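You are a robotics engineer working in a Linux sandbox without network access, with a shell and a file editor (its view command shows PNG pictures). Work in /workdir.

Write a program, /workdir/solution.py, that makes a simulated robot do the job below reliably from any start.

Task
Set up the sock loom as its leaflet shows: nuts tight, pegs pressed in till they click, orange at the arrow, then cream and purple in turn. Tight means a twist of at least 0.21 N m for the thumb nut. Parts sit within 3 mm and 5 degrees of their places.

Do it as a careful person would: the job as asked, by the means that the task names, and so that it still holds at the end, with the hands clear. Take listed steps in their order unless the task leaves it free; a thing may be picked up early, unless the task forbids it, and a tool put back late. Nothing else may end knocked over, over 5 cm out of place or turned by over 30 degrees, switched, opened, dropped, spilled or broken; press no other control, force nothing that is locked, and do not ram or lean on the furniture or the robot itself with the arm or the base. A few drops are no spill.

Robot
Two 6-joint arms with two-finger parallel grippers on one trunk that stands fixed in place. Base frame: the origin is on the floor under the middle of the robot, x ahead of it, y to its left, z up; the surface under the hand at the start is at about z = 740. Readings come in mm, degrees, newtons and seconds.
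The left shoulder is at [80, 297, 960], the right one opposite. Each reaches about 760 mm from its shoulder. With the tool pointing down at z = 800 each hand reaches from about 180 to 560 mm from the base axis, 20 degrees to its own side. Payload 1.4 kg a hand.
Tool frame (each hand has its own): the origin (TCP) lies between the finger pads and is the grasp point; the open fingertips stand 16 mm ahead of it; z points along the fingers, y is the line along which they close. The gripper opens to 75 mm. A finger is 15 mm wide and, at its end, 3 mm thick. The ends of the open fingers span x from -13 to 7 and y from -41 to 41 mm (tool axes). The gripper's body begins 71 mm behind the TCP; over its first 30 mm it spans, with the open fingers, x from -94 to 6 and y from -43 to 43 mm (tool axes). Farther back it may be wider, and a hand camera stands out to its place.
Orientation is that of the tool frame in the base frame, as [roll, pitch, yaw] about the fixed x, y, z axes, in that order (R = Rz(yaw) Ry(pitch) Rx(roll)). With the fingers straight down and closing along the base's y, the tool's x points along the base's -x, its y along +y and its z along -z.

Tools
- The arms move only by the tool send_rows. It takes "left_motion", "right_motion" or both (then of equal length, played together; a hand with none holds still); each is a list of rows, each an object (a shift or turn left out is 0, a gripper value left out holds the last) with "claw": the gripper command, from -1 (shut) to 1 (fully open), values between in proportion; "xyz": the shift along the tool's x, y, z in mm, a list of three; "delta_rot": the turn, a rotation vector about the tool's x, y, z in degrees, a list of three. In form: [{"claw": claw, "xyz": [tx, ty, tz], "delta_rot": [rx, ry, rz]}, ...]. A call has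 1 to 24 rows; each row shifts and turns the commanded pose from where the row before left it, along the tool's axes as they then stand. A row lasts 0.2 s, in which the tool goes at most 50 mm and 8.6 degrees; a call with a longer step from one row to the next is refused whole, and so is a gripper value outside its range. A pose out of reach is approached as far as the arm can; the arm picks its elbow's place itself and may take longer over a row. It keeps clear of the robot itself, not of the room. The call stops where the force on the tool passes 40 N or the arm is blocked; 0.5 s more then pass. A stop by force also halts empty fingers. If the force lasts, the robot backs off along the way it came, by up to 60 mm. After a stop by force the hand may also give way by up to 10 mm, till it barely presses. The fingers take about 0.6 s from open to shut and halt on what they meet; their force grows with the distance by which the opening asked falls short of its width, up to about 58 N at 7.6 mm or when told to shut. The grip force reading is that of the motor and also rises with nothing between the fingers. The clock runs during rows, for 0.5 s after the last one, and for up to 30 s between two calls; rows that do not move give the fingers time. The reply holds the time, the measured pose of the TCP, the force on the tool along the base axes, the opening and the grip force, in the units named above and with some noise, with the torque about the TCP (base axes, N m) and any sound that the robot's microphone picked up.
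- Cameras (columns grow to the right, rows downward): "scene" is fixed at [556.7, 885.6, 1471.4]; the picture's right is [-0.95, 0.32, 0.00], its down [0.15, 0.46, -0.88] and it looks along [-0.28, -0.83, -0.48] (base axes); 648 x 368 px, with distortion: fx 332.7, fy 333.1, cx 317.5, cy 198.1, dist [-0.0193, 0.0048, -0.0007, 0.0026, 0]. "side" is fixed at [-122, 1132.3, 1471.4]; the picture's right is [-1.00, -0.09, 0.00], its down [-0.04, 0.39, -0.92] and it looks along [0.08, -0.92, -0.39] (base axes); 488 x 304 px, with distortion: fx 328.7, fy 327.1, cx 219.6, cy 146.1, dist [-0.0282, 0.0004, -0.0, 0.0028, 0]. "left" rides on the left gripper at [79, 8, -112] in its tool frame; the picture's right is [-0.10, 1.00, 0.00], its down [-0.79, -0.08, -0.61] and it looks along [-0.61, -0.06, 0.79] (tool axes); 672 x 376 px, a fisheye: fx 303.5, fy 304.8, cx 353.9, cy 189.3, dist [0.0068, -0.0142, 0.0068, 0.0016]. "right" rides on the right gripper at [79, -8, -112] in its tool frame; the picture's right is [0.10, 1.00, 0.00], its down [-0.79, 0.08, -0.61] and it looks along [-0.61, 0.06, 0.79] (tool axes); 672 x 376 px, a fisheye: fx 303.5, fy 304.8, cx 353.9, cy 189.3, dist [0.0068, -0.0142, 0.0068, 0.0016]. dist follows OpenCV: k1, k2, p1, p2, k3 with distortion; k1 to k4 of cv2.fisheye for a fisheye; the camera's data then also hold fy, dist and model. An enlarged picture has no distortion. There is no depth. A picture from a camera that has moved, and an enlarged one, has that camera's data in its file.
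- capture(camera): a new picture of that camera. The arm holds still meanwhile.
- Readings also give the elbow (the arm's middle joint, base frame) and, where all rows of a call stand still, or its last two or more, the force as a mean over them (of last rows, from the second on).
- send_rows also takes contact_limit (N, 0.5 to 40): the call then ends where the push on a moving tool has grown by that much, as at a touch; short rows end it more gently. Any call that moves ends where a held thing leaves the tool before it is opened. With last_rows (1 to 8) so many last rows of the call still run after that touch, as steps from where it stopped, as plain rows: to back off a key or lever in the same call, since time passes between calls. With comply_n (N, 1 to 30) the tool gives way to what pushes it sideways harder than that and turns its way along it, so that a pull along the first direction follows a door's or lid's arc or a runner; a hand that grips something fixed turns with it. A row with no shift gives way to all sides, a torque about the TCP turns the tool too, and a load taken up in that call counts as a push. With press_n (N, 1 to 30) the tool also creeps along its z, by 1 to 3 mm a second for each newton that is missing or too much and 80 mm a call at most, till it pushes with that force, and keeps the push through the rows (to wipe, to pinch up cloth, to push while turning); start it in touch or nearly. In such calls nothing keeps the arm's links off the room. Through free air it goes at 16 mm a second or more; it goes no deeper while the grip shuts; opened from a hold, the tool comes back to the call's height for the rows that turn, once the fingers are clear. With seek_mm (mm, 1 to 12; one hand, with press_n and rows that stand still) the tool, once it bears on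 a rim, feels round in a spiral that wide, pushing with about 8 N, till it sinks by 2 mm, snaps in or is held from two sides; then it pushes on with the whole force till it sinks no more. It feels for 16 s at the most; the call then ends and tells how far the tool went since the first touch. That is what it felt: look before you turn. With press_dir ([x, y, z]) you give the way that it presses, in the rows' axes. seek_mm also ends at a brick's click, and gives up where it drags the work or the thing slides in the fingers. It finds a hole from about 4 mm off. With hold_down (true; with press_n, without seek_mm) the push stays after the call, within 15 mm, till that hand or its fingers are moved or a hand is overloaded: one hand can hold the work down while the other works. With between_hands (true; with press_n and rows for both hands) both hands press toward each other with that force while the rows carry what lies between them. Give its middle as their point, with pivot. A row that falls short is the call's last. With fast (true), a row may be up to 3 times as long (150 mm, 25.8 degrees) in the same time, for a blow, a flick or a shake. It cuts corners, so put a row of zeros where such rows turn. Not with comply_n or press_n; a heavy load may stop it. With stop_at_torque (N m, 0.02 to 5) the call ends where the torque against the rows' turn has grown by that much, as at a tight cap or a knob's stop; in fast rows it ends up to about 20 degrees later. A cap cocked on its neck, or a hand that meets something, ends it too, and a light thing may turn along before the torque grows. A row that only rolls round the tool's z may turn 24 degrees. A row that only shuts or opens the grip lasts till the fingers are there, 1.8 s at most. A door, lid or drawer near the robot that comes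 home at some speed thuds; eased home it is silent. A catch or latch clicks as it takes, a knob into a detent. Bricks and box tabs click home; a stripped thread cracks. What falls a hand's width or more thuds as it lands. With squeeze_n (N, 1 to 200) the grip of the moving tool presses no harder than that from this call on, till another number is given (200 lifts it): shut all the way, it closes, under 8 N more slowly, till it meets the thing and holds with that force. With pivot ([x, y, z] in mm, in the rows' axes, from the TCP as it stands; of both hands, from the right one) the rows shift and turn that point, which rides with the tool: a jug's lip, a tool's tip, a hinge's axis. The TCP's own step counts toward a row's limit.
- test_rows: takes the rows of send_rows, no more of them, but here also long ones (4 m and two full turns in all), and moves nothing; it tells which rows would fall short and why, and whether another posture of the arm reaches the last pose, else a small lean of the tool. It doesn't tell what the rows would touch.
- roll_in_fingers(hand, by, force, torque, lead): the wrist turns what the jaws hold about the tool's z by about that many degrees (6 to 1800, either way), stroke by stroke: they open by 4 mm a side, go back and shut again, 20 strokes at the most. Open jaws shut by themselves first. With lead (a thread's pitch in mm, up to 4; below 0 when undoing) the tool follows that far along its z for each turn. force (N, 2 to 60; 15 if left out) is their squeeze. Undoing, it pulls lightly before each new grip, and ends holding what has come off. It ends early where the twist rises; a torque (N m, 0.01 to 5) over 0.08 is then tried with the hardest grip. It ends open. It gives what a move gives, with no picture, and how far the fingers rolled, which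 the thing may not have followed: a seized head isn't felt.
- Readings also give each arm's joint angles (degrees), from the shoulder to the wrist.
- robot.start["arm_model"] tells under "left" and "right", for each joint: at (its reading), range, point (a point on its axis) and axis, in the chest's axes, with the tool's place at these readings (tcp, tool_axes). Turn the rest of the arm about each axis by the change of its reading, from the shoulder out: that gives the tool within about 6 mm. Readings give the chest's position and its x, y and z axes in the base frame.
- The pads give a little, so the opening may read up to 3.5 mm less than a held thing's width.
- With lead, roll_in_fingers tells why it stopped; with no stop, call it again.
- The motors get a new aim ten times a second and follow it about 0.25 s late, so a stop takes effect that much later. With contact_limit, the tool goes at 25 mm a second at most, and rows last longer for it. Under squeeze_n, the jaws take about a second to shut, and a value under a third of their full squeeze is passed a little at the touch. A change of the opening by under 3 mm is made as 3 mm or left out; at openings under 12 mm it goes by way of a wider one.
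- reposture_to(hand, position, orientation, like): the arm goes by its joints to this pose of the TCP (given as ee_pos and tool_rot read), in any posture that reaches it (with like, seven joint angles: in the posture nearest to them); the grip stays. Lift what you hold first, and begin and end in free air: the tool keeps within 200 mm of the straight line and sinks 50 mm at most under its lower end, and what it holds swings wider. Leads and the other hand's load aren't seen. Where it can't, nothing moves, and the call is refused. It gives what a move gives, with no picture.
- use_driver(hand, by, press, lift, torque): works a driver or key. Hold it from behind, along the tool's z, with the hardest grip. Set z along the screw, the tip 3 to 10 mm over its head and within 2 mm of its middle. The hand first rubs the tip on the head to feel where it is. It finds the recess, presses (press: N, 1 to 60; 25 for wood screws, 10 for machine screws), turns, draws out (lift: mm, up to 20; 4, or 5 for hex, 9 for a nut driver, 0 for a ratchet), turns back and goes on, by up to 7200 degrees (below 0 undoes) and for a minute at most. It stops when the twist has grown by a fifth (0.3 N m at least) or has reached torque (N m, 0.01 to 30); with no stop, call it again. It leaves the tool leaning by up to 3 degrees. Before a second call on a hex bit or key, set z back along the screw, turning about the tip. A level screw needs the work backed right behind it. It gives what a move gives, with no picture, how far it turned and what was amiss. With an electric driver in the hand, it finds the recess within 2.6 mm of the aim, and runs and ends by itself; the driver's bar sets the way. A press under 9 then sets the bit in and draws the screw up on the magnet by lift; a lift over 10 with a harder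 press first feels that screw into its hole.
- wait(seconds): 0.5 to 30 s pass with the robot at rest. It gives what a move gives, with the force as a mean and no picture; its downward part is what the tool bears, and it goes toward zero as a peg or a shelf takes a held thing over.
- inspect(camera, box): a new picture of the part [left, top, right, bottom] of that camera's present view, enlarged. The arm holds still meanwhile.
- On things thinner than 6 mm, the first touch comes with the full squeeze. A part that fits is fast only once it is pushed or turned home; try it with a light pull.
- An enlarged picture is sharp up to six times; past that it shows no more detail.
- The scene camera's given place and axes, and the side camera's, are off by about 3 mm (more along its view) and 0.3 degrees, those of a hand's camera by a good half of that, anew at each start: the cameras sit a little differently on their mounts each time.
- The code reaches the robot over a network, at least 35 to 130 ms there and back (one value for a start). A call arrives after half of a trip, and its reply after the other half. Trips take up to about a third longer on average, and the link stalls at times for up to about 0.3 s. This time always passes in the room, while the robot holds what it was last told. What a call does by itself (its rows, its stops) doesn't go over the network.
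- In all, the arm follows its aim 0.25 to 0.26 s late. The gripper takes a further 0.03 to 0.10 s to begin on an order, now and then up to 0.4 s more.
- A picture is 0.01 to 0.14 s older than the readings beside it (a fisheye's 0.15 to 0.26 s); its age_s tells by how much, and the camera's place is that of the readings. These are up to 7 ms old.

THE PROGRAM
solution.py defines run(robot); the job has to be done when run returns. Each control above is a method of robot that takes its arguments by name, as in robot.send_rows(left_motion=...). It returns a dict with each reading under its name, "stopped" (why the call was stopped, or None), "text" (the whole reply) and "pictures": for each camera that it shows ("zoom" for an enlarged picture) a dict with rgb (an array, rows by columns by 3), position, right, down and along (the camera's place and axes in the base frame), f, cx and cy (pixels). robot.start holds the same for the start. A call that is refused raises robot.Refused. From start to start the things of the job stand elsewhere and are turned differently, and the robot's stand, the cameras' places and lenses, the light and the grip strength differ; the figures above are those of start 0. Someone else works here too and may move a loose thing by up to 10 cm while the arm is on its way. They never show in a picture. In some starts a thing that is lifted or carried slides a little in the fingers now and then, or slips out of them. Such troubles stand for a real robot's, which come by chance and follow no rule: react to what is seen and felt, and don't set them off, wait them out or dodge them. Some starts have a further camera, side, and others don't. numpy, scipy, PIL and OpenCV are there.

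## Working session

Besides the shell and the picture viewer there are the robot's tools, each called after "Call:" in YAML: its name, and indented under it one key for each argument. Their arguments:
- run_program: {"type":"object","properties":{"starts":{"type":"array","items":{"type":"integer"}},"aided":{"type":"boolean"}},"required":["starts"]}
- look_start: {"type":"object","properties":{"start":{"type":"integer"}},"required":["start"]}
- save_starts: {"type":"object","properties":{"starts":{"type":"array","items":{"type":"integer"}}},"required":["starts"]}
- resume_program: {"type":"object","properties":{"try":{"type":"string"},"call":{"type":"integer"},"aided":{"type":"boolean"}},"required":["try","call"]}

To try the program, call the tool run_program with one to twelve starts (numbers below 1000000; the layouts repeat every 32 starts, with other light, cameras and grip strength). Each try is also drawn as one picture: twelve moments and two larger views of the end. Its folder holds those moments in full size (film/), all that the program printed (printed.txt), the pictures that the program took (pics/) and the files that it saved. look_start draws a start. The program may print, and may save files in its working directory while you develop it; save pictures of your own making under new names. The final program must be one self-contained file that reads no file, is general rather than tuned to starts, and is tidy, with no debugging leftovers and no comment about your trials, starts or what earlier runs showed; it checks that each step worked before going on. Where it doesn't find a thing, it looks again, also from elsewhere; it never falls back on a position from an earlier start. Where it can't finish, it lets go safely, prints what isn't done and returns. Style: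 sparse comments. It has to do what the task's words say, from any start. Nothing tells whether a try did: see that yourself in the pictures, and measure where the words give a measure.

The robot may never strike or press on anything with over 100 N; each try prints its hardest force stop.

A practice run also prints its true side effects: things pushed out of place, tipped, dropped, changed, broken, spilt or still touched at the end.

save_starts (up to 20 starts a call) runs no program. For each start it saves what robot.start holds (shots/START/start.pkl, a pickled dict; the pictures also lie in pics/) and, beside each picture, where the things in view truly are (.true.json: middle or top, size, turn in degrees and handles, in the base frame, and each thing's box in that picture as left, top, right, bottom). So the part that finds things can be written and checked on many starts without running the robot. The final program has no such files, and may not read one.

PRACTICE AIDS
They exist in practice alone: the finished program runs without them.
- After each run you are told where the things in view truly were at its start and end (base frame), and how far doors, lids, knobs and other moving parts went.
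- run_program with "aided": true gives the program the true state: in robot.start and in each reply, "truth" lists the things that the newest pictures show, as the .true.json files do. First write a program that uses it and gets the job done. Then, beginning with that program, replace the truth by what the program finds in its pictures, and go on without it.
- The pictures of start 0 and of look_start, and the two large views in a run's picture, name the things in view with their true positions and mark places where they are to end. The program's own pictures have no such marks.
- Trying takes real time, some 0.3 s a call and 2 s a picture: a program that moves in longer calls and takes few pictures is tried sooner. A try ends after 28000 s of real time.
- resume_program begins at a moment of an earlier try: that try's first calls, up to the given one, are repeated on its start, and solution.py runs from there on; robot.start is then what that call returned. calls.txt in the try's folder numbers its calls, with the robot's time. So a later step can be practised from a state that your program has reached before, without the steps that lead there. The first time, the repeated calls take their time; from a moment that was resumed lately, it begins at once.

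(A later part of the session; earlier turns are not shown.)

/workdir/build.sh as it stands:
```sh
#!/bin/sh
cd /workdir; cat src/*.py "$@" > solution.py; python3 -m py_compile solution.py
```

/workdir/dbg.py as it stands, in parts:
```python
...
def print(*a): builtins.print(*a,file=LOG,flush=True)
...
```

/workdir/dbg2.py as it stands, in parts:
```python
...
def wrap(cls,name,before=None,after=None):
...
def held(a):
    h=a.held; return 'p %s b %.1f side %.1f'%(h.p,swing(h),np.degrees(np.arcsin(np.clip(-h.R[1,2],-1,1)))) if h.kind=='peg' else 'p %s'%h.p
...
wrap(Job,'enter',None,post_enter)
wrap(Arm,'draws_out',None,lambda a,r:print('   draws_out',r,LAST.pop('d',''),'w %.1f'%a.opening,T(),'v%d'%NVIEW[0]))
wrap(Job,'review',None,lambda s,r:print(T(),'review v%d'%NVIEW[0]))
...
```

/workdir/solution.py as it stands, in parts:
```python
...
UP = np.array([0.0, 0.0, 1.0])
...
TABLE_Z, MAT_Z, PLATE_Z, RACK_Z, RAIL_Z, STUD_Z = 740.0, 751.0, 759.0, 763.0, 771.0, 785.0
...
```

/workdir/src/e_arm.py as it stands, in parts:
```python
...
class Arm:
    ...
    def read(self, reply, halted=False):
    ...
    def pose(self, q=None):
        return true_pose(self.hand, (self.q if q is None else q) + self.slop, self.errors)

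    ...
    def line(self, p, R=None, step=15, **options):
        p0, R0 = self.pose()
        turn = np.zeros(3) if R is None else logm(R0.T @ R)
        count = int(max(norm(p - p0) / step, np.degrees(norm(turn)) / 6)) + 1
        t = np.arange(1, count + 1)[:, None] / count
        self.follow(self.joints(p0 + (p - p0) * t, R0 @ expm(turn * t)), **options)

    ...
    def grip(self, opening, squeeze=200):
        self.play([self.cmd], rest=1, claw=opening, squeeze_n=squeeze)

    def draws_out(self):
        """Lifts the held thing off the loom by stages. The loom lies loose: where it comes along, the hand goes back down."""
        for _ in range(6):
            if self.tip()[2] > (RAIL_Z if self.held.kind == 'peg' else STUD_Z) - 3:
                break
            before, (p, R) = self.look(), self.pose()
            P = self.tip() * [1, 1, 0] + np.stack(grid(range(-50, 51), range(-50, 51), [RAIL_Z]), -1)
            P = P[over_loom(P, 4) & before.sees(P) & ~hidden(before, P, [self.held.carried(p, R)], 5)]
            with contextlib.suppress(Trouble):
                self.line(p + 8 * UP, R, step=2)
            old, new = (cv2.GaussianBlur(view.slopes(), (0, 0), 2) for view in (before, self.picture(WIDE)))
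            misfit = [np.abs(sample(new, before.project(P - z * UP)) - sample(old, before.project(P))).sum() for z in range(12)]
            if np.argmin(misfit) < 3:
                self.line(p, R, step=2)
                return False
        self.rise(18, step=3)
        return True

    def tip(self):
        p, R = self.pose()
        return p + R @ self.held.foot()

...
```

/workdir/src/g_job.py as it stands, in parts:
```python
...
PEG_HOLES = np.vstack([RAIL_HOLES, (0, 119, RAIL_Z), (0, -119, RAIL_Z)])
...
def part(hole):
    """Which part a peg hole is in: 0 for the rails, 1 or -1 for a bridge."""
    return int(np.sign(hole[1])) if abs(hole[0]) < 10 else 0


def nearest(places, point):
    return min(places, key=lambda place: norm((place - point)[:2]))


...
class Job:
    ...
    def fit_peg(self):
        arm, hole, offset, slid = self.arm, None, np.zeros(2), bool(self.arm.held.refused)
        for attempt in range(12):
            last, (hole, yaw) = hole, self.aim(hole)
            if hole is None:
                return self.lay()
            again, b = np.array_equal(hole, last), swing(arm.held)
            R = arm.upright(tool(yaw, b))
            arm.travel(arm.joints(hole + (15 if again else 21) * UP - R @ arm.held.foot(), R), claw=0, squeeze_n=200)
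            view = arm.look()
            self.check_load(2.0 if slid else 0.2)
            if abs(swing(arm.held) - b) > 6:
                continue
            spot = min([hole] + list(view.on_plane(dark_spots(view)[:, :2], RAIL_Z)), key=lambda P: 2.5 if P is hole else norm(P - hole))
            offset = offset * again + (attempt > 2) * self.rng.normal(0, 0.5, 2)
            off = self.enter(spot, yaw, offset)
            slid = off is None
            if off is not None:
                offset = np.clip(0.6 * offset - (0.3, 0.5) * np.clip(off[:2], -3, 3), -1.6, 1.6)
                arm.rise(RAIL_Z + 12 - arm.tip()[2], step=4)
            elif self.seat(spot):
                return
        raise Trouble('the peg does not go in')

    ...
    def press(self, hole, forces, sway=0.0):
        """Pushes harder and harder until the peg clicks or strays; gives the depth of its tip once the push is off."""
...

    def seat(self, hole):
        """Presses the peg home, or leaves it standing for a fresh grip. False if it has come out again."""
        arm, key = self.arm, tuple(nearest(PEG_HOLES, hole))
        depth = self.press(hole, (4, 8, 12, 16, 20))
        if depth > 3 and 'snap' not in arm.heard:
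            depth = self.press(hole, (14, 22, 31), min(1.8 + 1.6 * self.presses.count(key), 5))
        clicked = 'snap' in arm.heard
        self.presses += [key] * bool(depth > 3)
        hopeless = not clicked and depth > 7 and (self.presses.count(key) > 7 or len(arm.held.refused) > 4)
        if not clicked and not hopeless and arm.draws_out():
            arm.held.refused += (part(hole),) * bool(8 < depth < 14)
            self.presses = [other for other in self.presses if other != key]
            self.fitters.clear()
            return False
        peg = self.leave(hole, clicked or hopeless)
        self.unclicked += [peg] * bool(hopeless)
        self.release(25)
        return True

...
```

```bash
cd /workdir && python3 - <<'EOF'
def sub(path, old, new):
    s=open(path).read(); assert s.count(old)==1,(path,old,s.count(old)); open(path,'w').write(s.replace(old,new))
sub('src/e_arm.py',"    def draws_out(self):","    def draws_out(self, gently=True):")
sub('src/e_arm.py',"""            with contextlib.suppress(Trouble):
                self.line(p + 8 * UP, R, step=2)
""","""            for height in [8] if gently else range(8, 25, 4):
                with contextlib.suppress(Trouble):
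                    self.line(p + height * UP, R, step=2)
                if self.pose()[0][2] > p[2] + 5:
                    break
""")
sub('src/g_job.py',"            elif self.seat(spot):","            elif self.seat(spot, RAIL_Z - arm.tip()[2]):")
sub('src/g_job.py','''    def seat(self, hole):
        """Presses the peg home, or leaves it standing for a fresh grip. False if it has come out again."""
        arm, key = self.arm, tuple(nearest(PEG_HOLES, hole))
        depth = self.press(hole, (4, 8, 12, 16, 20))
        if depth > 3 and 'snap' not in arm.heard:
''','''    def seat(self, hole, start=0.0):
        """Presses the peg home from this depth, or leaves it standing for a fresh grip. False if it has come out again."""
        def wedged():
            return not dropped and max(3, start + 1.5) < depth < 18

        arm, key, dropped = self.arm, tuple(nearest(PEG_HOLES, hole)), start > 7
        depth = self.press(hole, (4, 8, 12, 16, 20))
        if wedged() and 'snap' not in arm.heard:
''')
sub('src/g_job.py',"""not hopeless and arm.draws_out():
            arm.held.refused += (part(hole),) * bool(8 < depth < 14)""","""not hopeless and arm.draws_out(wedged()):
            arm.held.refused += (part(hole),) * bool(dropped or 8 < depth < 14)""")
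sub('dbg2.py',"wrap(Arm,'draws_out',None,lambda a,r:print('   draws_out',r,LAST.pop('d','')","wrap(Arm,'line',None,lambda a,r,p,*x,**k:LAST['d'].append('%.0f:%.1f'%(p[2],a.pose()[0][2])) if 'd' in LAST else None)\nwrap(Arm,'draws_out',lambda a,*x:LAST.update(d=[]),lambda a,r,*x:print('   draws_out',r,*x,*LAST.pop('d','')")
EOF
awk 'length>140 {print FILENAME": "FNR": "length}' src/*.py; ./build.sh dbg.py dbg2.py && python3 -c "
import ast;ast.parse(open('solution.py').read())" && grep -n "draws_out" dbg2.py src/*.py | cut -c1-220; mkdir -p old/src_044 && cp src/*.py old/src_044/
```

```text
dbg2.py:31:wrap(Arm,'draws_out',lambda a,*x:LAST.update(d=[]),lambda a,r,*x:print('   draws_out',r,*x,*LAST.pop('d',''),'w %.1f'%a.opening,T(),'v%d'%NVIEW[0]))
src/e_arm.py:229:    def draws_out(self, gently=True):
src/g_job.py:452:        if not clicked and not hopeless and arm.draws_out(wedged()):
src/g_job.py:571:            if not over_loom(held.foot()) or arm.draws_out():
```

```bash
cd /workdir && ./build.sh dbg.py dbg2.py && python3 -c "import ast;ast.parse(open('solution.py').read())" && wc -l solution.py && diff -r src old/src_044 && echo same; ls runs | tail -5; df -h /workdir | tail -1
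```

```text
2138 solution.py
same
041_start1045
041_start1050
041_start1051
042_start1031
043_start1031
/dev/vda        252G  2.1G   80G   3% /
```

Call:
run_program:
  starts: [2048,2055,2057,2067,2071,2073,2051,2064,2062,2075,2063,2056]

```text
start 2048: the program ran to its end; ended at 2367 s after 1346 calls; force stops 0; side effects: none; picture: runs/044_start2048/film.png
truly, at the start (base frame, mm): loom bridge middle [257.0, 87.0, 757.0], turned 77.0 degrees; loom bridge middle [305.0, -237.0, 757.0], turned -90.0 degrees; thumb nut middle [315.0, -50.0, 758.0], turned -90.0 degrees; thumb nut middle [299.0, -102.0, 758.0], turned 110.0 degrees; loom peg middle [375.0, 328.0, 754.0], turned 88.0 degrees; loom peg middle [421.0, -482.0, 758.0], turned 11.0 degrees; loom peg middle [309.0, 139.0, 758.0], turned -177.0 degrees; loom peg middle [290.0, -312.0, 758.0], turned 176.0 degrees; loom peg middle [340.0, 268.0, 758.0], turned 76.0 degrees; loom peg middle [310.0, -447.0, 758.0], turned -99.0 degrees; loom peg middle [352.0, 151.0, 758.0], turned 109.0 degrees; loom peg middle [338.0, -336.0, 758.0], turned -95.0 degrees; loom peg middle [431.0, 185.0, 779.0], turned -90.0 degrees; loom peg middle [431.0, -365.0, 779.0], turned -90.0 degrees; loom peg middle [459.0, 291.0, 758.0], turned 96.0 degrees; loom peg middle [460.0, -458.0, 758.0], turned 142.0 degrees
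truly, at the end (base frame, mm): loom bridge middle [439.0, 63.0, 765.0], turned 90.0 degrees; loom bridge middle [439.0, -244.0, 765.0], turned -90.0 degrees; thumb nut middle [439.0, -263.0, 778.0], turned -99.0 degrees; thumb nut middle [439.0, 83.0, 778.0], turned 101.0 degrees; loom peg middle [406.0, 0.0, 787.0], turned 152.0 degrees; loom peg middle [472.0, -150.0, 788.0], turned 34.0 degrees; loom peg middle [472.0, 0.0, 787.0], turned 160.0 degrees; loom peg middle [406.0, -30.0, 787.0], turned -156.0 degrees; loom peg middle [472.0, -180.0, 787.0], turned -146.0 degrees; loom peg middle [472.0, -90.0, 787.0], turned -150.0 degrees; loom peg middle [472.0, -120.0, 787.0], turned -139.0 degrees; loom peg middle [439.0, 29.0, 787.0], turned -127.0 degrees; loom peg middle [406.0, -60.0, 787.0], turned -30.0 degrees; loom peg middle [406.0, -150.0, 787.0], turned 39.0 degrees; loom peg middle [406.0, -120.0, 787.0], turned 114.0 degrees; loom peg middle [406.0, -90.0, 787.0], turned 36.0 degrees

start 2055: the program ran to its end; ended at 2549 s after 1480 calls; force stops 0; side effects: none; picture: runs/044_start2055/film.png
truly, at the start (base frame, mm): loom bridge middle [320.0, 28.0, 757.0], turned 102.0 degrees; loom bridge middle [340.0, -340.0, 757.0], turned -160.0 degrees; thumb nut middle [346.0, -101.0, 758.0], turned 99.0 degrees; thumb nut middle [346.0, -164.0, 758.0], turned 15.0 degrees; loom peg middle [415.0, 240.0, 758.0], turned -140.0 degrees; loom peg middle [467.0, -492.0, 758.0], turned -84.0 degrees; loom peg middle [301.0, 114.0, 758.0], turned 149.0 degrees; loom peg middle [345.0, -415.0, 779.0], turned -90.0 degrees; loom peg middle [370.0, 266.0, 757.0], turned -179.0 degrees; loom peg middle [346.0, -494.0, 758.0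], turned -105.0 degrees; loom peg middle [442.0, 103.0, 758.0], turned 90.0 degrees; loom peg middle [413.0, -368.0, 758.0], turned -177.0 degrees; loom peg middle [499.0, 95.0, 758.0], turned 147.0 degrees; loom peg middle [482.0, -383.0, 758.0], turned -109.0 degrees; loom peg middle [492.0, 255.0, 758.0], turned -86.0 degrees; loom peg middle [515.0, -460.0, 779.0], turned -90.0 degrees
truly, at the end (base frame, mm): loom bridge middle [490.0, 14.0, 765.0], turned 90.0 degrees; loom bridge middle [489.0, -293.0, 765.0], turned -90.0 degrees; thumb nut middle [489.0, 33.0, 778.0], turned 152.0 degrees; thumb nut middle [490.0, -313.0, 778.0], turned 3.0 degrees; loom peg middle [456.0, -50.0, 787.0], turned 155.0 degrees; loom peg middle [522.0, -140.0, 787.0], turned -179.0 degrees; loom peg middle [456.0, -230.0, 787.0], turned 27.0 degrees; loom peg middle [456.0, -200.0, 787.0], turned 46.0 degrees; loom peg middle [456.0, -110.0, 787.0], turned 151.0 degrees; loom peg middle [522.0, -200.0, 787.0], turned 119.0 degrees; loom peg middle [522.0, -230.0, 787.0], turned -156.0 degrees; loom peg middle [489.0, -259.0, 787.0], turned 20.0 degrees; loom peg middle [456.0, -170.0, 787.0], turned 33.0 degrees; loom peg middle [456.0, -80.0, 787.0], turned -10.0 degrees; loom peg middle [522.0, -110.0, 787.0], turned 155.0 degrees; loom peg middle [456.0, -140.0, 787.0], turned -53.0 degrees

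start 2057: the program ran to its end; ended at 3827 s after 2122 calls; force stops 0; side effects: none; picture: runs/044_start2057/film.png
truly, at the start (base frame, mm): loom bridge middle [386.0, 120.0, 756.0], turned -104.0 degrees; loom bridge middle [684.0, -95.0, 757.0], turned -93.0 degrees; thumb nut middle [460.0, 50.0, 758.0], turned -54.0 degrees; thumb nut middle [432.0, -39.0, 758.0], turned -171.0 degrees; loom peg middle [581.0, 323.0, 758.0], turned -145.0 degrees; loom peg middle [547.0, -360.0, 779.0], turned -90.0 degrees; loom peg middle [482.0, 182.0, 758.0], turned 27.0 degrees; loom peg middle [445.0, -315.0, 779.0], turned -90.0 degrees; loom peg middle [458.0, 327.0, 758.0], turned 152.0 degrees; loom peg middle [487.0, -392.0, 758.0], turned -99.0 degrees; loom peg middle [520.0, 189.0, 758.0], turned 151.0 degrees; loom peg middle [513.0, -315.0, 779.0], turned -90.0 degrees; loom peg middle [578.0, 193.0, 758.0], turned 142.0 degrees; loom peg middle [560.0, -275.0, 758.0], turned -141.0 degrees; loom peg middle [642.0, 312.0, 758.0], turned -87.0 degrees; loom peg middle [563.0, -424.0, 758.0], turned 126.0 degrees
truly, at the end (base frame, mm): loom bridge middle [590.0, 114.0, 765.0], turned 91.0 degrees; loom bridge middle [589.0, -193.0, 765.0], turned -90.0 degrees; thumb nut middle [590.0, 133.0, 778.0], turned -93.0 degrees; thumb nut middle [590.0, -213.0, 778.0], turned 179.0 degrees; loom peg middle [557.0, 50.0, 787.0], turned 139.0 degrees; loom peg middle [557.0, -40.0, 787.0], turned -30.0 degrees; loom peg middle [623.0, 50.0, 787.0], turned -10.0 degrees; loom peg middle [557.0, -100.0, 787.0], turned 21.0 degrees; loom peg middle [557.0, -10.0, 787.0], turned 134.0 degrees; loom peg middle [622.0, 20.0, 787.0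], turned 88.0 degrees; loom peg middle [557.0, -70.0, 787.0], turned -142.0 degrees; loom peg middle [589.0, -159.0, 787.0], turned -14.0 degrees; loom peg middle [557.0, -130.0, 787.0], turned -147.0 degrees; loom peg middle [623.0, -100.0, 787.0], turned -176.0 degrees; loom peg middle [623.0, -130.0, 787.0], turned 150.0 degrees; loom peg middle [557.0, 20.0, 787.0], turned 177.0 degrees

start 2067: the program ran to its end; ended at 2803 s after 1604 calls; force stops 0; side effects: none; picture: runs/044_start2067/film.png
truly, at the start (base frame, mm): loom bridge middle [334.0, -239.0, 755.0], turned -89.0 degrees; loom bridge middle [405.0, -288.0, 757.0], turned -90.0 degrees; thumb nut middle [444.0, -137.0, 758.0], turned 179.0 degrees; thumb nut middle [439.0, -193.0, 758.0], turned 132.0 degrees; loom peg middle [549.0, 243.0, 758.0], turned 96.0 degrees; loom peg middle [514.0, -559.0, 753.0], turned -67.0 degrees; loom peg middle [421.0, 98.0, 758.0], turned -117.0 degrees; loom peg middle [440.0, -369.0, 758.0], turned -104.0 degrees; loom peg middle [430.0, 211.0, 758.0], turned -97.0 degrees; loom peg middle [352.0, -491.0, 758.0], turned -161.0 degrees; loom peg middle [463.0, 135.0, 779.0], turned -90.0 degrees; loom peg middle [463.0, -415.0, 779.0], turned -90.0 degrees; loom peg middle [496.0, 100.0, 758.0], turned -93.0 degrees; loom peg middle [528.0, -383.0, 758.0], turned -90.0 degrees; loom peg middle [565.0, 180.0, 779.0], turned -90.0 degrees; loom peg middle [530.0, -504.0, 758.0], turned -124.0 degrees
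truly, at the end (base frame, mm): loom bridge middle [540.0, 13.0, 765.0], turned 90.0 degrees; loom bridge middle [539.0, -292.0, 765.0], turned -90.0 degrees; thumb nut middle [539.0, 34.0, 778.0], turned -126.0 degrees; thumb nut middle [539.0, -312.0, 778.0], turned 63.0 degrees; loom peg middle [506.0, -49.0, 787.0], turned -163.0 degrees; loom peg middle [506.0, -79.0, 787.0], turned -17.0 degrees; loom peg middle [506.0, -169.0, 787.0], turned 29.0 degrees; loom peg middle [506.0, -139.0, 787.0], turned -143.0 degrees; loom peg middle [572.0, -109.0, 787.0], turned -144.0 degrees; loom peg middle [506.0, -199.0, 787.0], turned -151.0 degrees; loom peg middle [506.0, -229.0, 787.0], turned -125.0 degrees; loom peg middle [539.0, -258.0, 787.0], turned 35.0 degrees; loom peg middle [572.0, -229.0, 787.0], turned -154.0 degrees; loom peg middle [573.0, -79.0, 787.0], turned -142.0 degrees; loom peg middle [506.0, -109.0, 787.0], turned -71.0 degrees; loom peg middle [572.0, -199.0, 787.0], turned -1.0 degrees

start 2071: the program ran to its end; ended at 2809 s after 1631 calls; force stops 0; side effects: none; picture: runs/044_start2071/film.png
truly, at the start (base frame, mm): loom bridge middle [302.0, 117.0, 757.0], turned 50.0 degrees; loom bridge middle [392.0, -236.0, 757.0], turned -90.0 degrees; thumb nut middle [370.0, -12.0, 758.0], turned -144.0 degrees; thumb nut middle [365.0, -80.0, 758.0], turned -90.0 degrees; loom peg middle [466.0, 312.0, 758.0], turned 92.0 degrees; loom peg middle [401.0, -416.0, 758.0], turned -114.0 degrees; loom peg middle [309.0, 242.0, 758.0], turned -9.0 degrees; loom peg middle [339.0, -278.0, 758.0], turned 100.0 degrees; loom peg middle [436.0, 365.0, 757.0], turned -176.0 degrees; loom peg middle [282.0, -367.0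, 754.0], turned 147.0 degrees; loom peg middle [432.0, 193.0, 758.0], turned -113.0 degrees; loom peg middle [413.0, -315.0, 779.0], turned -90.0 degrees; loom peg middle [481.0, 235.0, 779.0], turned -90.0 degrees; loom peg middle [479.0, -270.0, 758.0], turned -26.0 degrees; loom peg middle [515.0, 280.0, 779.0], turned -90.0 degrees; loom peg middle [466.0, -411.0, 758.0], turned 157.0 degrees
truly, at the end (base frame, mm): loom bridge middle [489.0, 113.0, 765.0], turned 90.0 degrees; loom bridge middle [489.0, -193.0, 765.0], turned -90.0 degrees; thumb nut middle [489.0, -213.0, 778.0], turned -156.0 degrees; thumb nut middle [489.0, 133.0, 778.0], turned -98.0 degrees; loom peg middle [456.0, 50.0, 787.0], turned 73.0 degrees; loom peg middle [456.0, -100.0, 787.0], turned -138.0 degrees; loom peg middle [456.0, -70.0, 787.0], turned 14.0 degrees; loom peg middle [522.0, -100.0, 787.0], turned 39.0 degrees; loom peg middle [522.0, -10.0, 787.0], turned -139.0 degrees; loom peg middle [523.0, 21.0, 787.0], turned -142.0 degrees; loom peg middle [456.0, -130.0, 787.0], turned 153.0 degrees; loom peg middle [489.0, -159.0, 787.0], turned 33.0 degrees; loom peg middle [456.0, -10.0, 787.0], turned -39.0 degrees; loom peg middle [456.0, 20.0, 787.0], turned 148.0 degrees; loom peg middle [522.0, 50.0, 787.0], turned -58.0 degrees; loom peg middle [456.0, -40.0, 787.0], turned 4.0 degrees

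start 2073: the program ran to its end; ended at 2395 s after 1353 calls; force stops 0; side effects: none; picture: runs/044_start2073/film.png
truly, at the start (base frame, mm): loom bridge middle [306.0, 99.0, 757.0], turned 51.0 degrees; loom bridge middle [326.0, -230.0, 757.0], turned 173.0 degrees; thumb nut middle [304.0, -43.0, 758.0], turned 0.0 degrees; thumb nut middle [300.0, -96.0, 758.0], turned -165.0 degrees; loom peg middle [321.0, 325.0, 755.0], turned 122.0 degrees; loom peg middle [412.0, -446.0, 758.0], turned -106.0 degrees; loom peg middle [295.0, 185.0, 779.0], turned -90.0 degrees; loom peg middle [295.0, -365.0, 779.0], turned -90.0 degrees; loom peg middle [259.0, 244.0, 758.0], turned -2.0 degrees; loom peg middle [358.0, -443.0, 758.0], turned -95.0 degrees; loom peg middle [383.0, 153.0, 758.0], turned -96.0 degrees; loom peg middle [353.0, -305.0, 758.0], turned -39.0 degrees; loom peg middle [431.0, 185.0, 779.0], turned -90.0 degrees; loom peg middle [405.0, -322.0, 758.0], turned -88.0 degrees; loom peg middle [482.0, 285.0, 758.0], turned -117.0 degrees; loom peg middle [465.0, -410.0, 779.0], turned -90.0 degrees
truly, at the end (base frame, mm): loom bridge middle [440.0, 64.0, 765.0], turned 90.0 degrees; loom bridge middle [440.0, -243.0, 765.0], turned -90.0 degrees; thumb nut middle [440.0, -262.0, 778.0], turned -13.0 degrees; thumb nut middle [441.0, 84.0, 778.0], turned 157.0 degrees; loom peg middle [407.0, 1.0, 787.0], turned 155.0 degrees; loom peg middle [407.0, -29.0, 787.0], turned -128.0 degrees; loom peg middle [407.0, -59.0, 787.0], turned -15.0 degrees; loom peg middle [407.0, -89.0, 787.0], turned 49.0 degrees; loom peg middle [407.0, -179.0, 787.0], turned 4.0 degrees; loom peg middle [473.0, -30.0, 787.0], turned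 5.0 degrees; loom peg middle [473.0, -119.0, 787.0], turned 151.0 degrees; loom peg middle [440.0, 30.0, 787.0], turned 25.0 degrees; loom peg middle [407.0, -119.0, 787.0], turned -34.0 degrees; loom peg middle [473.0, -149.0, 787.0], turned -145.0 degrees; loom peg middle [473.0, -59.0, 787.0], turned 155.0 degrees; loom peg middle [407.0, -149.0, 787.0], turned 53.0 degrees

start 2051: the program ran to its end; ended at 2425 s after 1268 calls; force stops 0; side effects: none; picture: runs/044_start2051/film.png
truly, at the start (base frame, mm): loom bridge middle [329.0, 120.0, 753.0], turned 93.0 degrees; loom bridge middle [411.0, -373.0, 757.0], turned 25.0 degrees; thumb nut middle [448.0, -139.0, 758.0], turned 80.0 degrees; thumb nut middle [446.0, -234.0, 758.0], turned -163.0 degrees; loom peg middle [523.0, 211.0, 758.0], turned 56.0 degrees; loom peg middle [506.0, -610.0, 753.0], turned -167.0 degrees; loom peg middle [395.0, 85.0, 779.0], turned -90.0 degrees; loom peg middle [410.0, -435.0, 758.0], turned -92.0 degrees; loom peg middle [450.0, 228.0, 754.0], turned 156.0 degrees; loom peg middle [415.0, -550.0, 758.0], turned -118.0 degrees; loom peg middle [463.0, 85.0, 779.0], turned -90.0 degrees; loom peg middle [463.0, -465.0, 779.0], turned -90.0 degrees; loom peg middle [481.0, 51.0, 758.0], turned -105.0 degrees; loom peg middle [551.0, -432.0, 758.0], turned -100.0 degrees; loom peg middle [557.0, 189.0, 758.0], turned -171.0 degrees; loom peg middle [565.0, -510.0, 779.0], turned -90.0 degrees
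truly, at the end (base frame, mm): loom bridge middle [539.0, -37.0, 765.0], turned 90.0 degrees; loom bridge middle [539.0, -342.0, 765.0], turned -89.0 degrees; thumb nut middle [539.0, -362.0, 778.0], turned 128.0 degrees; thumb nut middle [540.0, -16.0, 778.0], turned 160.0 degrees; loom peg middle [507.0, -99.0, 787.0], turned -81.0 degrees; loom peg middle [506.0, -610.0, 754.0], turned -167.0 degrees; loom peg middle [395.0, 85.0, 779.0], turned -103.0 degrees; loom peg middle [410.0, -435.0, 758.0], turned -92.0 degrees; loom peg middle [506.0, -279.0, 787.0], turned 109.0 degrees; loom peg middle [415.0, -550.0, 758.0], turned -118.0 degrees; loom peg middle [506.0, -159.0, 787.0], turned -118.0 degrees; loom peg middle [463.0, -465.0, 779.0], turned -90.0 degrees; loom peg middle [506.0, -219.0, 787.0], turned -5.0 degrees; loom peg middle [551.0, -432.0, 758.0], turned -100.0 degrees; loom peg middle [572.0, -279.0, 787.0], turned 168.0 degrees; loom peg middle [565.0, -510.0, 779.0], turned -90.0 degrees

start 2064: the program ran to its end; ended at 2475 s after 1389 calls; force stops 0; side effects: none; picture: runs/044_start2064/film.png
truly, at the start (base frame, mm): loom bridge middle [339.0, 49.0, 757.0], turned 115.0 degrees; loom bridge middle [321.0, -249.0, 757.0], turned -101.0 degrees; thumb nut middle [335.0, -46.0, 758.0], turned -125.0 degrees; thumb nut middle [315.0, -130.0, 758.0], turned -90.0 degrees; loom peg middle [417.0, 277.0, 758.0], turned 98.0 degrees; loom peg middle [412.0, -446.0, 758.0], turned -93.0 degrees; loom peg middle [329.0, 139.0, 758.0], turned -12.0 degrees; loom peg middle [284.0, -318.0, 758.0], turned 115.0 degrees; loom peg middle [317.0, 267.0, 758.0], turned 89.0 degrees; loom peg middle [346.0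, -450.0, 758.0], turned -105.0 degrees; loom peg middle [367.0, 142.0, 758.0], turned -96.0 degrees; loom peg middle [363.0, -365.0, 779.0], turned -90.0 degrees; loom peg middle [431.0, 185.0, 779.0], turned -90.0 degrees; loom peg middle [494.0, -328.0, 758.0], turned -122.0 degrees; loom peg middle [487.0, 261.0, 758.0], turned 88.0 degrees; loom peg middle [456.0, -459.0, 758.0], turned -140.0 degrees
truly, at the end (base frame, mm): loom bridge middle [441.0, 64.0, 765.0], turned 90.0 degrees; loom bridge middle [440.0, -242.0, 765.0], turned -90.0 degrees; thumb nut middle [440.0, -262.0, 778.0], turned -140.0 degrees; thumb nut middle [441.0, 84.0, 778.0], turned -94.0 degrees; loom peg middle [408.0, 1.0, 787.0], turned 125.0 degrees; loom peg middle [408.0, -149.0, 787.0], turned 8.0 degrees; loom peg middle [474.0, 1.0, 787.0], turned 129.0 degrees; loom peg middle [408.0, -89.0, 787.0], turned 33.0 degrees; loom peg middle [408.0, -119.0, 787.0], turned 114.0 degrees; loom peg middle [408.0, -29.0, 787.0], turned 24.0 degrees; loom peg middle [408.0, -179.0, 787.0], turned 5.0 degrees; loom peg middle [440.0, -208.0, 787.0], turned 43.0 degrees; loom peg middle [408.0, -59.0, 787.0], turned -16.0 degrees; loom peg middle [474.0, -149.0, 787.0], turned 5.0 degrees; loom peg middle [474.0, -119.0, 787.0], turned -111.0 degrees; loom peg middle [474.0, -89.0, 787.0], turned -139.0 degrees

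start 2062: the program ran to its end; ended at 2579 s after 1390 calls; force stops 0; side effects: none; picture: runs/044_start2062/film.png
truly, at the start (base frame, mm): loom bridge middle [416.0, 102.0, 757.0], turned 52.0 degrees; loom bridge middle [405.0, -238.0, 757.0], turned -90.0 degrees; thumb nut middle [433.0, -24.0, 758.0], turned -7.0 degrees; thumb nut middle [403.0, -153.0, 758.0], turned 160.0 degrees; loom peg middle [496.0, 329.0, 753.0], turned 128.0 degrees; loom peg middle [514.0, -462.0, 758.0], turned -61.0 degrees; loom peg middle [395.0, 185.0, 779.0], turned -90.0 degrees; loom peg middle [419.0, -308.0, 758.0], turned 151.0 degrees; loom peg middle [314.0, 238.0, 748.0], turned -16.0 degrees; loom peg middle [397.0, -450.0, 758.0], turned -85.0 degrees; loom peg middle [490.0, 151.0, 758.0], turned 85.0 degrees; loom peg middle [474.0, -320.0, 758.0], turned 98.0 degrees; loom peg middle [531.0, 185.0, 779.0], turned -90.0 degrees; loom peg middle [544.0, -326.0, 758.0], turned 75.0 degrees; loom peg middle [553.0, 290.0, 758.0], turned -170.0 degrees; loom peg middle [565.0, -410.0, 779.0], turned -90.0 degrees
truly, at the end (base frame, mm): loom bridge middle [540.0, 62.0, 765.0], turned 90.0 degrees; loom bridge middle [539.0, -243.0, 765.0], turned -89.0 degrees; thumb nut middle [539.0, 82.0, 778.0], turned -13.0 degrees; thumb nut middle [539.0, -264.0, 778.0], turned 92.0 degrees; loom peg middle [506.0, -1.0, 787.0], turned 160.0 degrees; loom peg middle [572.0, -151.0, 787.0], turned -146.0 degrees; loom peg middle [506.0, -61.0, 787.0], turned -24.0 degrees; loom peg middle [506.0, -91.0, 787.0], turned 40.0 degrees; loom peg middle [506.0, -181.0, 787.0], turned 0.0 degrees; loom peg middle [506.0, -31.0, 787.0], turned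 6.0 degrees; loom peg middle [572.0, -121.0, 787.0], turned -175.0 degrees; loom peg middle [539.0, -209.0, 787.0], turned 25.0 degrees; loom peg middle [572.0, -1.0, 787.0], turned -45.0 degrees; loom peg middle [572.0, -91.0, 787.0], turned 176.0 degrees; loom peg middle [572.0, -61.0, 787.0], turned 157.0 degrees; loom peg middle [506.0, -151.0, 787.0], turned -56.0 degrees

start 2075: the program ran to its end; ended at 2530 s after 1428 calls; force stops 0; side effects: none; picture: runs/044_start2075/film.png
truly, at the start (base frame, mm): loom bridge middle [395.0, 93.0, 757.0], turned -118.0 degrees; loom bridge middle [421.0, -246.0, 757.0], turned -38.0 degrees; thumb nut middle [442.0, -24.0, 758.0], turned -24.0 degrees; thumb nut middle [433.0, -116.0, 758.0], turned 35.0 degrees; loom peg middle [509.0, 300.0, 758.0], turned 108.0 degrees; loom peg middle [525.0, -458.0, 758.0], turned -101.0 degrees; loom peg middle [344.0, 200.0, 757.0], turned -96.0 degrees; loom peg middle [440.0, -333.0, 758.0], turned 98.0 degrees; loom peg middle [454.0, 270.0, 758.0], turned -121.0 degrees; loom peg middle [376.0, -444.0, 758.0], turned -80.0 degrees; loom peg middle [463.0, 185.0, 779.0], turned -90.0 degrees; loom peg middle [463.0, -365.0, 779.0], turned -90.0 degrees; loom peg middle [511.0, 141.0, 758.0], turned -130.0 degrees; loom peg middle [531.0, -365.0, 779.0], turned -90.0 degrees; loom peg middle [587.0, 265.0, 758.0], turned 98.0 degrees; loom peg middle [604.0, -447.0, 758.0], turned 124.0 degrees
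truly, at the end (base frame, mm): loom bridge middle [539.0, 63.0, 765.0], turned 90.0 degrees; loom bridge middle [539.0, -243.0, 765.0], turned -90.0 degrees; thumb nut middle [539.0, 83.0, 778.0], turned -59.0 degrees; thumb nut middle [539.0, -263.0, 778.0], turned 54.0 degrees; loom peg middle [506.0, 0.0, 787.0], turned 132.0 degrees; loom peg middle [572.0, -90.0, 787.0], turned -142.0 degrees; loom peg middle [572.0, 0.0, 787.0], turned 168.0 degrees; loom peg middle [572.0, -30.0, 787.0], turned 30.0 degrees; loom peg middle [572.0, -180.0, 787.0], turned -120.0 degrees; loom peg middle [506.0, -90.0, 787.0], turned 11.0 degrees; loom peg middle [506.0, -60.0, 787.0], turned -24.0 degrees; loom peg middle [539.0, -209.0, 787.0], turned 26.0 degrees; loom peg middle [506.0, -180.0, 787.0], turned -149.0 degrees; loom peg middle [506.0, -150.0, 787.0], turned -69.0 degrees; loom peg middle [572.0, -60.0, 787.0], turned 102.0 degrees; loom peg middle [506.0, -30.0, 787.0], turned 34.0 degrees

start 2063: the program ran to its end; ended at 2480 s after 1345 calls; force stops 0; side effects: none; picture: runs/044_start2063/film.png
truly, at the start (base frame, mm): loom bridge middle [247.0, -107.0, 757.0], turned 179.0 degrees; loom bridge middle [536.0, -138.0, 757.0], turned 75.0 degrees; thumb nut middle [289.0, 36.0, 758.0], turned 89.0 degrees; thumb nut middle [341.0, -70.0, 758.0], turned -56.0 degrees; loom peg middle [421.0, 344.0, 758.0], turned 70.0 degrees; loom peg middle [417.0, -408.0, 758.0], turned -21.0 degrees; loom peg middle [277.0, 199.0, 758.0], turned 32.0 degrees; loom peg middle [282.0, -267.0, 758.0], turned -86.0 degrees; loom peg middle [256.0, 257.0, 758.0], turned 155.0 degrees; loom peg middle [289.0, -400.0, 758.0], turned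 -105.0 degrees; loom peg middle [393.0, 198.0, 758.0], turned -99.0 degrees; loom peg middle [363.0, -315.0, 779.0], turned -90.0 degrees; loom peg middle [452.0, 201.0, 758.0], turned -87.0 degrees; loom peg middle [431.0, -315.0, 779.0], turned -90.0 degrees; loom peg middle [455.0, 313.0, 758.0], turned -107.0 degrees; loom peg middle [483.0, -398.0, 758.0], turned -61.0 degrees
truly, at the end (base frame, mm): loom bridge middle [439.0, -192.0, 765.0], turned -90.0 degrees; loom bridge middle [439.0, 114.0, 765.0], turned 90.0 degrees; thumb nut middle [440.0, 134.0, 778.0], turned 113.0 degrees; thumb nut middle [439.0, -212.0, 778.0], turned -72.0 degrees; loom peg middle [406.0, 51.0, 787.0], turned 137.0 degrees; loom peg middle [472.0, -99.0, 787.0], turned -168.0 degrees; loom peg middle [472.0, -129.0, 787.0], turned -171.0 degrees; loom peg middle [406.0, -39.0, 787.0], turned -128.0 degrees; loom peg middle [406.0, -9.0, 787.0], turned -27.0 degrees; loom peg middle [406.0, 21.0, 787.0], turned 140.0 degrees; loom peg middle [472.0, 51.0, 787.0], turned 163.0 degrees; loom peg middle [439.0, -158.0, 787.0], turned 35.0 degrees; loom peg middle [406.0, -69.0, 787.0], turned -62.0 degrees; loom peg middle [406.0, -99.0, 787.0], turned 45.0 degrees; loom peg middle [472.0, -69.0, 787.0], turned 169.0 degrees; loom peg middle [472.0, 21.0, 787.0], turned 175.0 degrees

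start 2056: the program ran to its end; ended at 2308 s after 1237 calls; force stops 0; side effects: sl peg9 on the floor; picture: runs/044_start2056/film.png
truly, at the start (base frame, mm): loom bridge middle [367.0, 70.0, 757.0], turned 166.0 degrees; loom bridge middle [382.0, -234.0, 757.0], turned 37.0 degrees; thumb nut middle [398.0, -24.0, 758.0], turned 42.0 degrees; thumb nut middle [406.0, -109.0, 758.0], turned -60.0 degrees; loom peg middle [523.0, 337.0, 747.0], turned 79.0 degrees; loom peg middle [472.0, -454.0, 758.0], turned -139.0 degrees; loom peg middle [445.0, 150.0, 758.0], turned -84.0 degrees; loom peg middle [430.0, -325.0, 758.0], turned 128.0 degrees; loom peg middle [354.0, 242.0, 758.0], turned 152.0 degrees; loom peg middle [376.0, -490.0, 758.0], turned 110.0 degrees; loom peg middle [463.0, 185.0, 779.0], turned -90.0 degrees; loom peg middle [463.0, -365.0, 779.0], turned -90.0 degrees; loom peg middle [543.0, 154.0, 758.0], turned -94.0 degrees; loom peg middle [531.0, -365.0, 779.0], turned -90.0 degrees; loom peg middle [547.0, 287.0, 758.0], turned 167.0 degrees; loom peg middle [616.0, -452.0, 758.0], turned -132.0 degrees
truly, at the end (base frame, mm): loom bridge middle [539.0, 63.0, 765.0], turned 90.0 degrees; loom bridge middle [539.0, -244.0, 765.0], turned -90.0 degrees; thumb nut middle [539.0, -263.0, 778.0], turned 60.0 degrees; thumb nut middle [539.0, 83.0, 778.0], turned -35.0 degrees; loom peg middle [506.0, 0.0, 787.0], turned 10.0 degrees; loom peg middle [472.0, -454.0, 758.0], turned -139.0 degrees; loom peg middle [506.0, -180.0, 787.0], turned -1.0 degrees; loom peg middle [430.0, -325.0, 758.0], turned 128.0 degrees; loom peg middle [572.0, 0.0, 787.0], turned 135.0 degrees; loom peg middle [376.0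, -490.0, 758.0], turned 110.0 degrees; loom peg middle [506.0, -60.0, 787.0], turned -25.0 degrees; loom peg middle [463.0, -365.0, 779.0], turned -90.0 degrees; loom peg middle [282.0, -75.0, 8.0], turned 172.0 degrees; loom peg middle [531.0, -365.0, 779.0], turned -90.0 degrees; loom peg middle [506.0, -120.0, 788.0], turned 140.0 degrees; loom peg middle [616.0, -452.0, 758.0], turned -132.0 degrees
```

```bash
cd /workdir; for d in runs/044_*; do echo $d $(tail -2 $d/log.txt | cut -c1-200) $(grep -c SNAP $d/log.txt); grep -h Trouble $d/log.txt $d/printed.txt | sort -u | cut -c1-200; done
```

```text
runs/044_start2048 The loom is set up. END t2367 open {'brown': 0, 'brass': 0, 'orange': 0, 'purple': 0, 'cream': 0} tight 2 fails 1 cpu 166 MB 263 16
Trouble: the fingers do not get down
runs/044_start2051 Not done: 1 x purple peg not fitted; 8 x cream peg not fitted END t2425 open {'brown': 0, 'brass': 0, 'orange': 0, 'purple': 1, 'cream': 8} tight 2 fails 1 cpu 286 MB 306 7
Trouble: the fingers do not get down
runs/044_start2055 The loom is set up. END t2549 open {'brown': 0, 'brass': 0, 'orange': 0, 'purple': 0, 'cream': 0} tight 2 fails 1 cpu 181 MB 260 16
Trouble: the bridge is not where it was
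Trouble: the pose is out of reach
runs/044_start2056 Not done: 1 x purple peg not fitted; 8 x cream peg not fitted END t2308 open {'brown': 0, 'brass': 0, 'orange': 0, 'purple': 1, 'cream': 8} tight 2 fails 5 cpu 259 MB 322 7
Trouble: stopped in row 2 (left hand): the held thing left the tool; the commanded pose is now the measured one
Trouble: stopped in row 4 (left hand): the held thing left the tool; the commanded pose is now the measured one
Trouble: the fingers did not shut on the bridge
Trouble: the pose is out of reach
runs/044_start2057 The loom is set up. END t3826 open {'brown': 0, 'brass': 0, 'orange': 0, 'purple': 0, 'cream': 0} tight 2 fails 11 cpu 322 MB 348 16
Trouble: stopped in row 12 (right hand): the held thing left the tool; the commanded pose is now the measured one
Trouble: the fingers did not shut on the bridge
Trouble: the fingers did not shut on the cream peg
Trouble: the fingers do not get down
runs/044_start2062 The loom is set up. END t2579 open {'brown': 0, 'brass': 0, 'orange': 0, 'purple': 0, 'cream': 0} tight 2 fails 1 cpu 167 MB 272 16
Trouble: the purple peg is not where it was
runs/044_start2063 The loom is set up. END t2480 open {'brown': 0, 'brass': 0, 'orange': 0, 'purple': 0, 'cream': 0} tight 2 fails 1 cpu 177 MB 246 16
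Trouble: the peg is not to be made out in the fingers
Trouble: the pose is out of reach
runs/044_start2064 The loom is set up. END t2475 open {'brown': 0, 'brass': 0, 'orange': 0, 'purple': 0, 'cream': 0} tight 2 fails 0 cpu 153 MB 264 16
runs/044_start2067 The loom is set up. END t2802 open {'brown': 0, 'brass': 0, 'orange': 0, 'purple': 0, 'cream': 0} tight 2 fails 1 cpu 217 MB 354 16
Trouble: the purple peg is not where it was
runs/044_start2071 The loom is set up. END t2809 open {'brown': 0, 'brass': 0, 'orange': 0, 'purple': 0, 'cream': 0} tight 2 fails 3 cpu 225 MB 272 16
Trouble: stopped in row 1 (left hand): the held thing left the tool; the commanded pose is now the measured one
Trouble: the fingers did not shut on the cream peg
Trouble: the fingers do not get down
runs/044_start2073 The loom is set up. END t2395 open {'brown': 0, 'brass': 0, 'orange': 0, 'purple': 0, 'cream': 0} tight 2 fails 1 cpu 141 MB 264 16
Trouble: the cream peg is not where it was
runs/044_start2075 The loom is set up. END t2530 open {'brown': 0, 'brass': 0, 'orange': 0, 'purple': 0, 'cream': 0} tight 2 fails 0 cpu 185 MB 272 16
```

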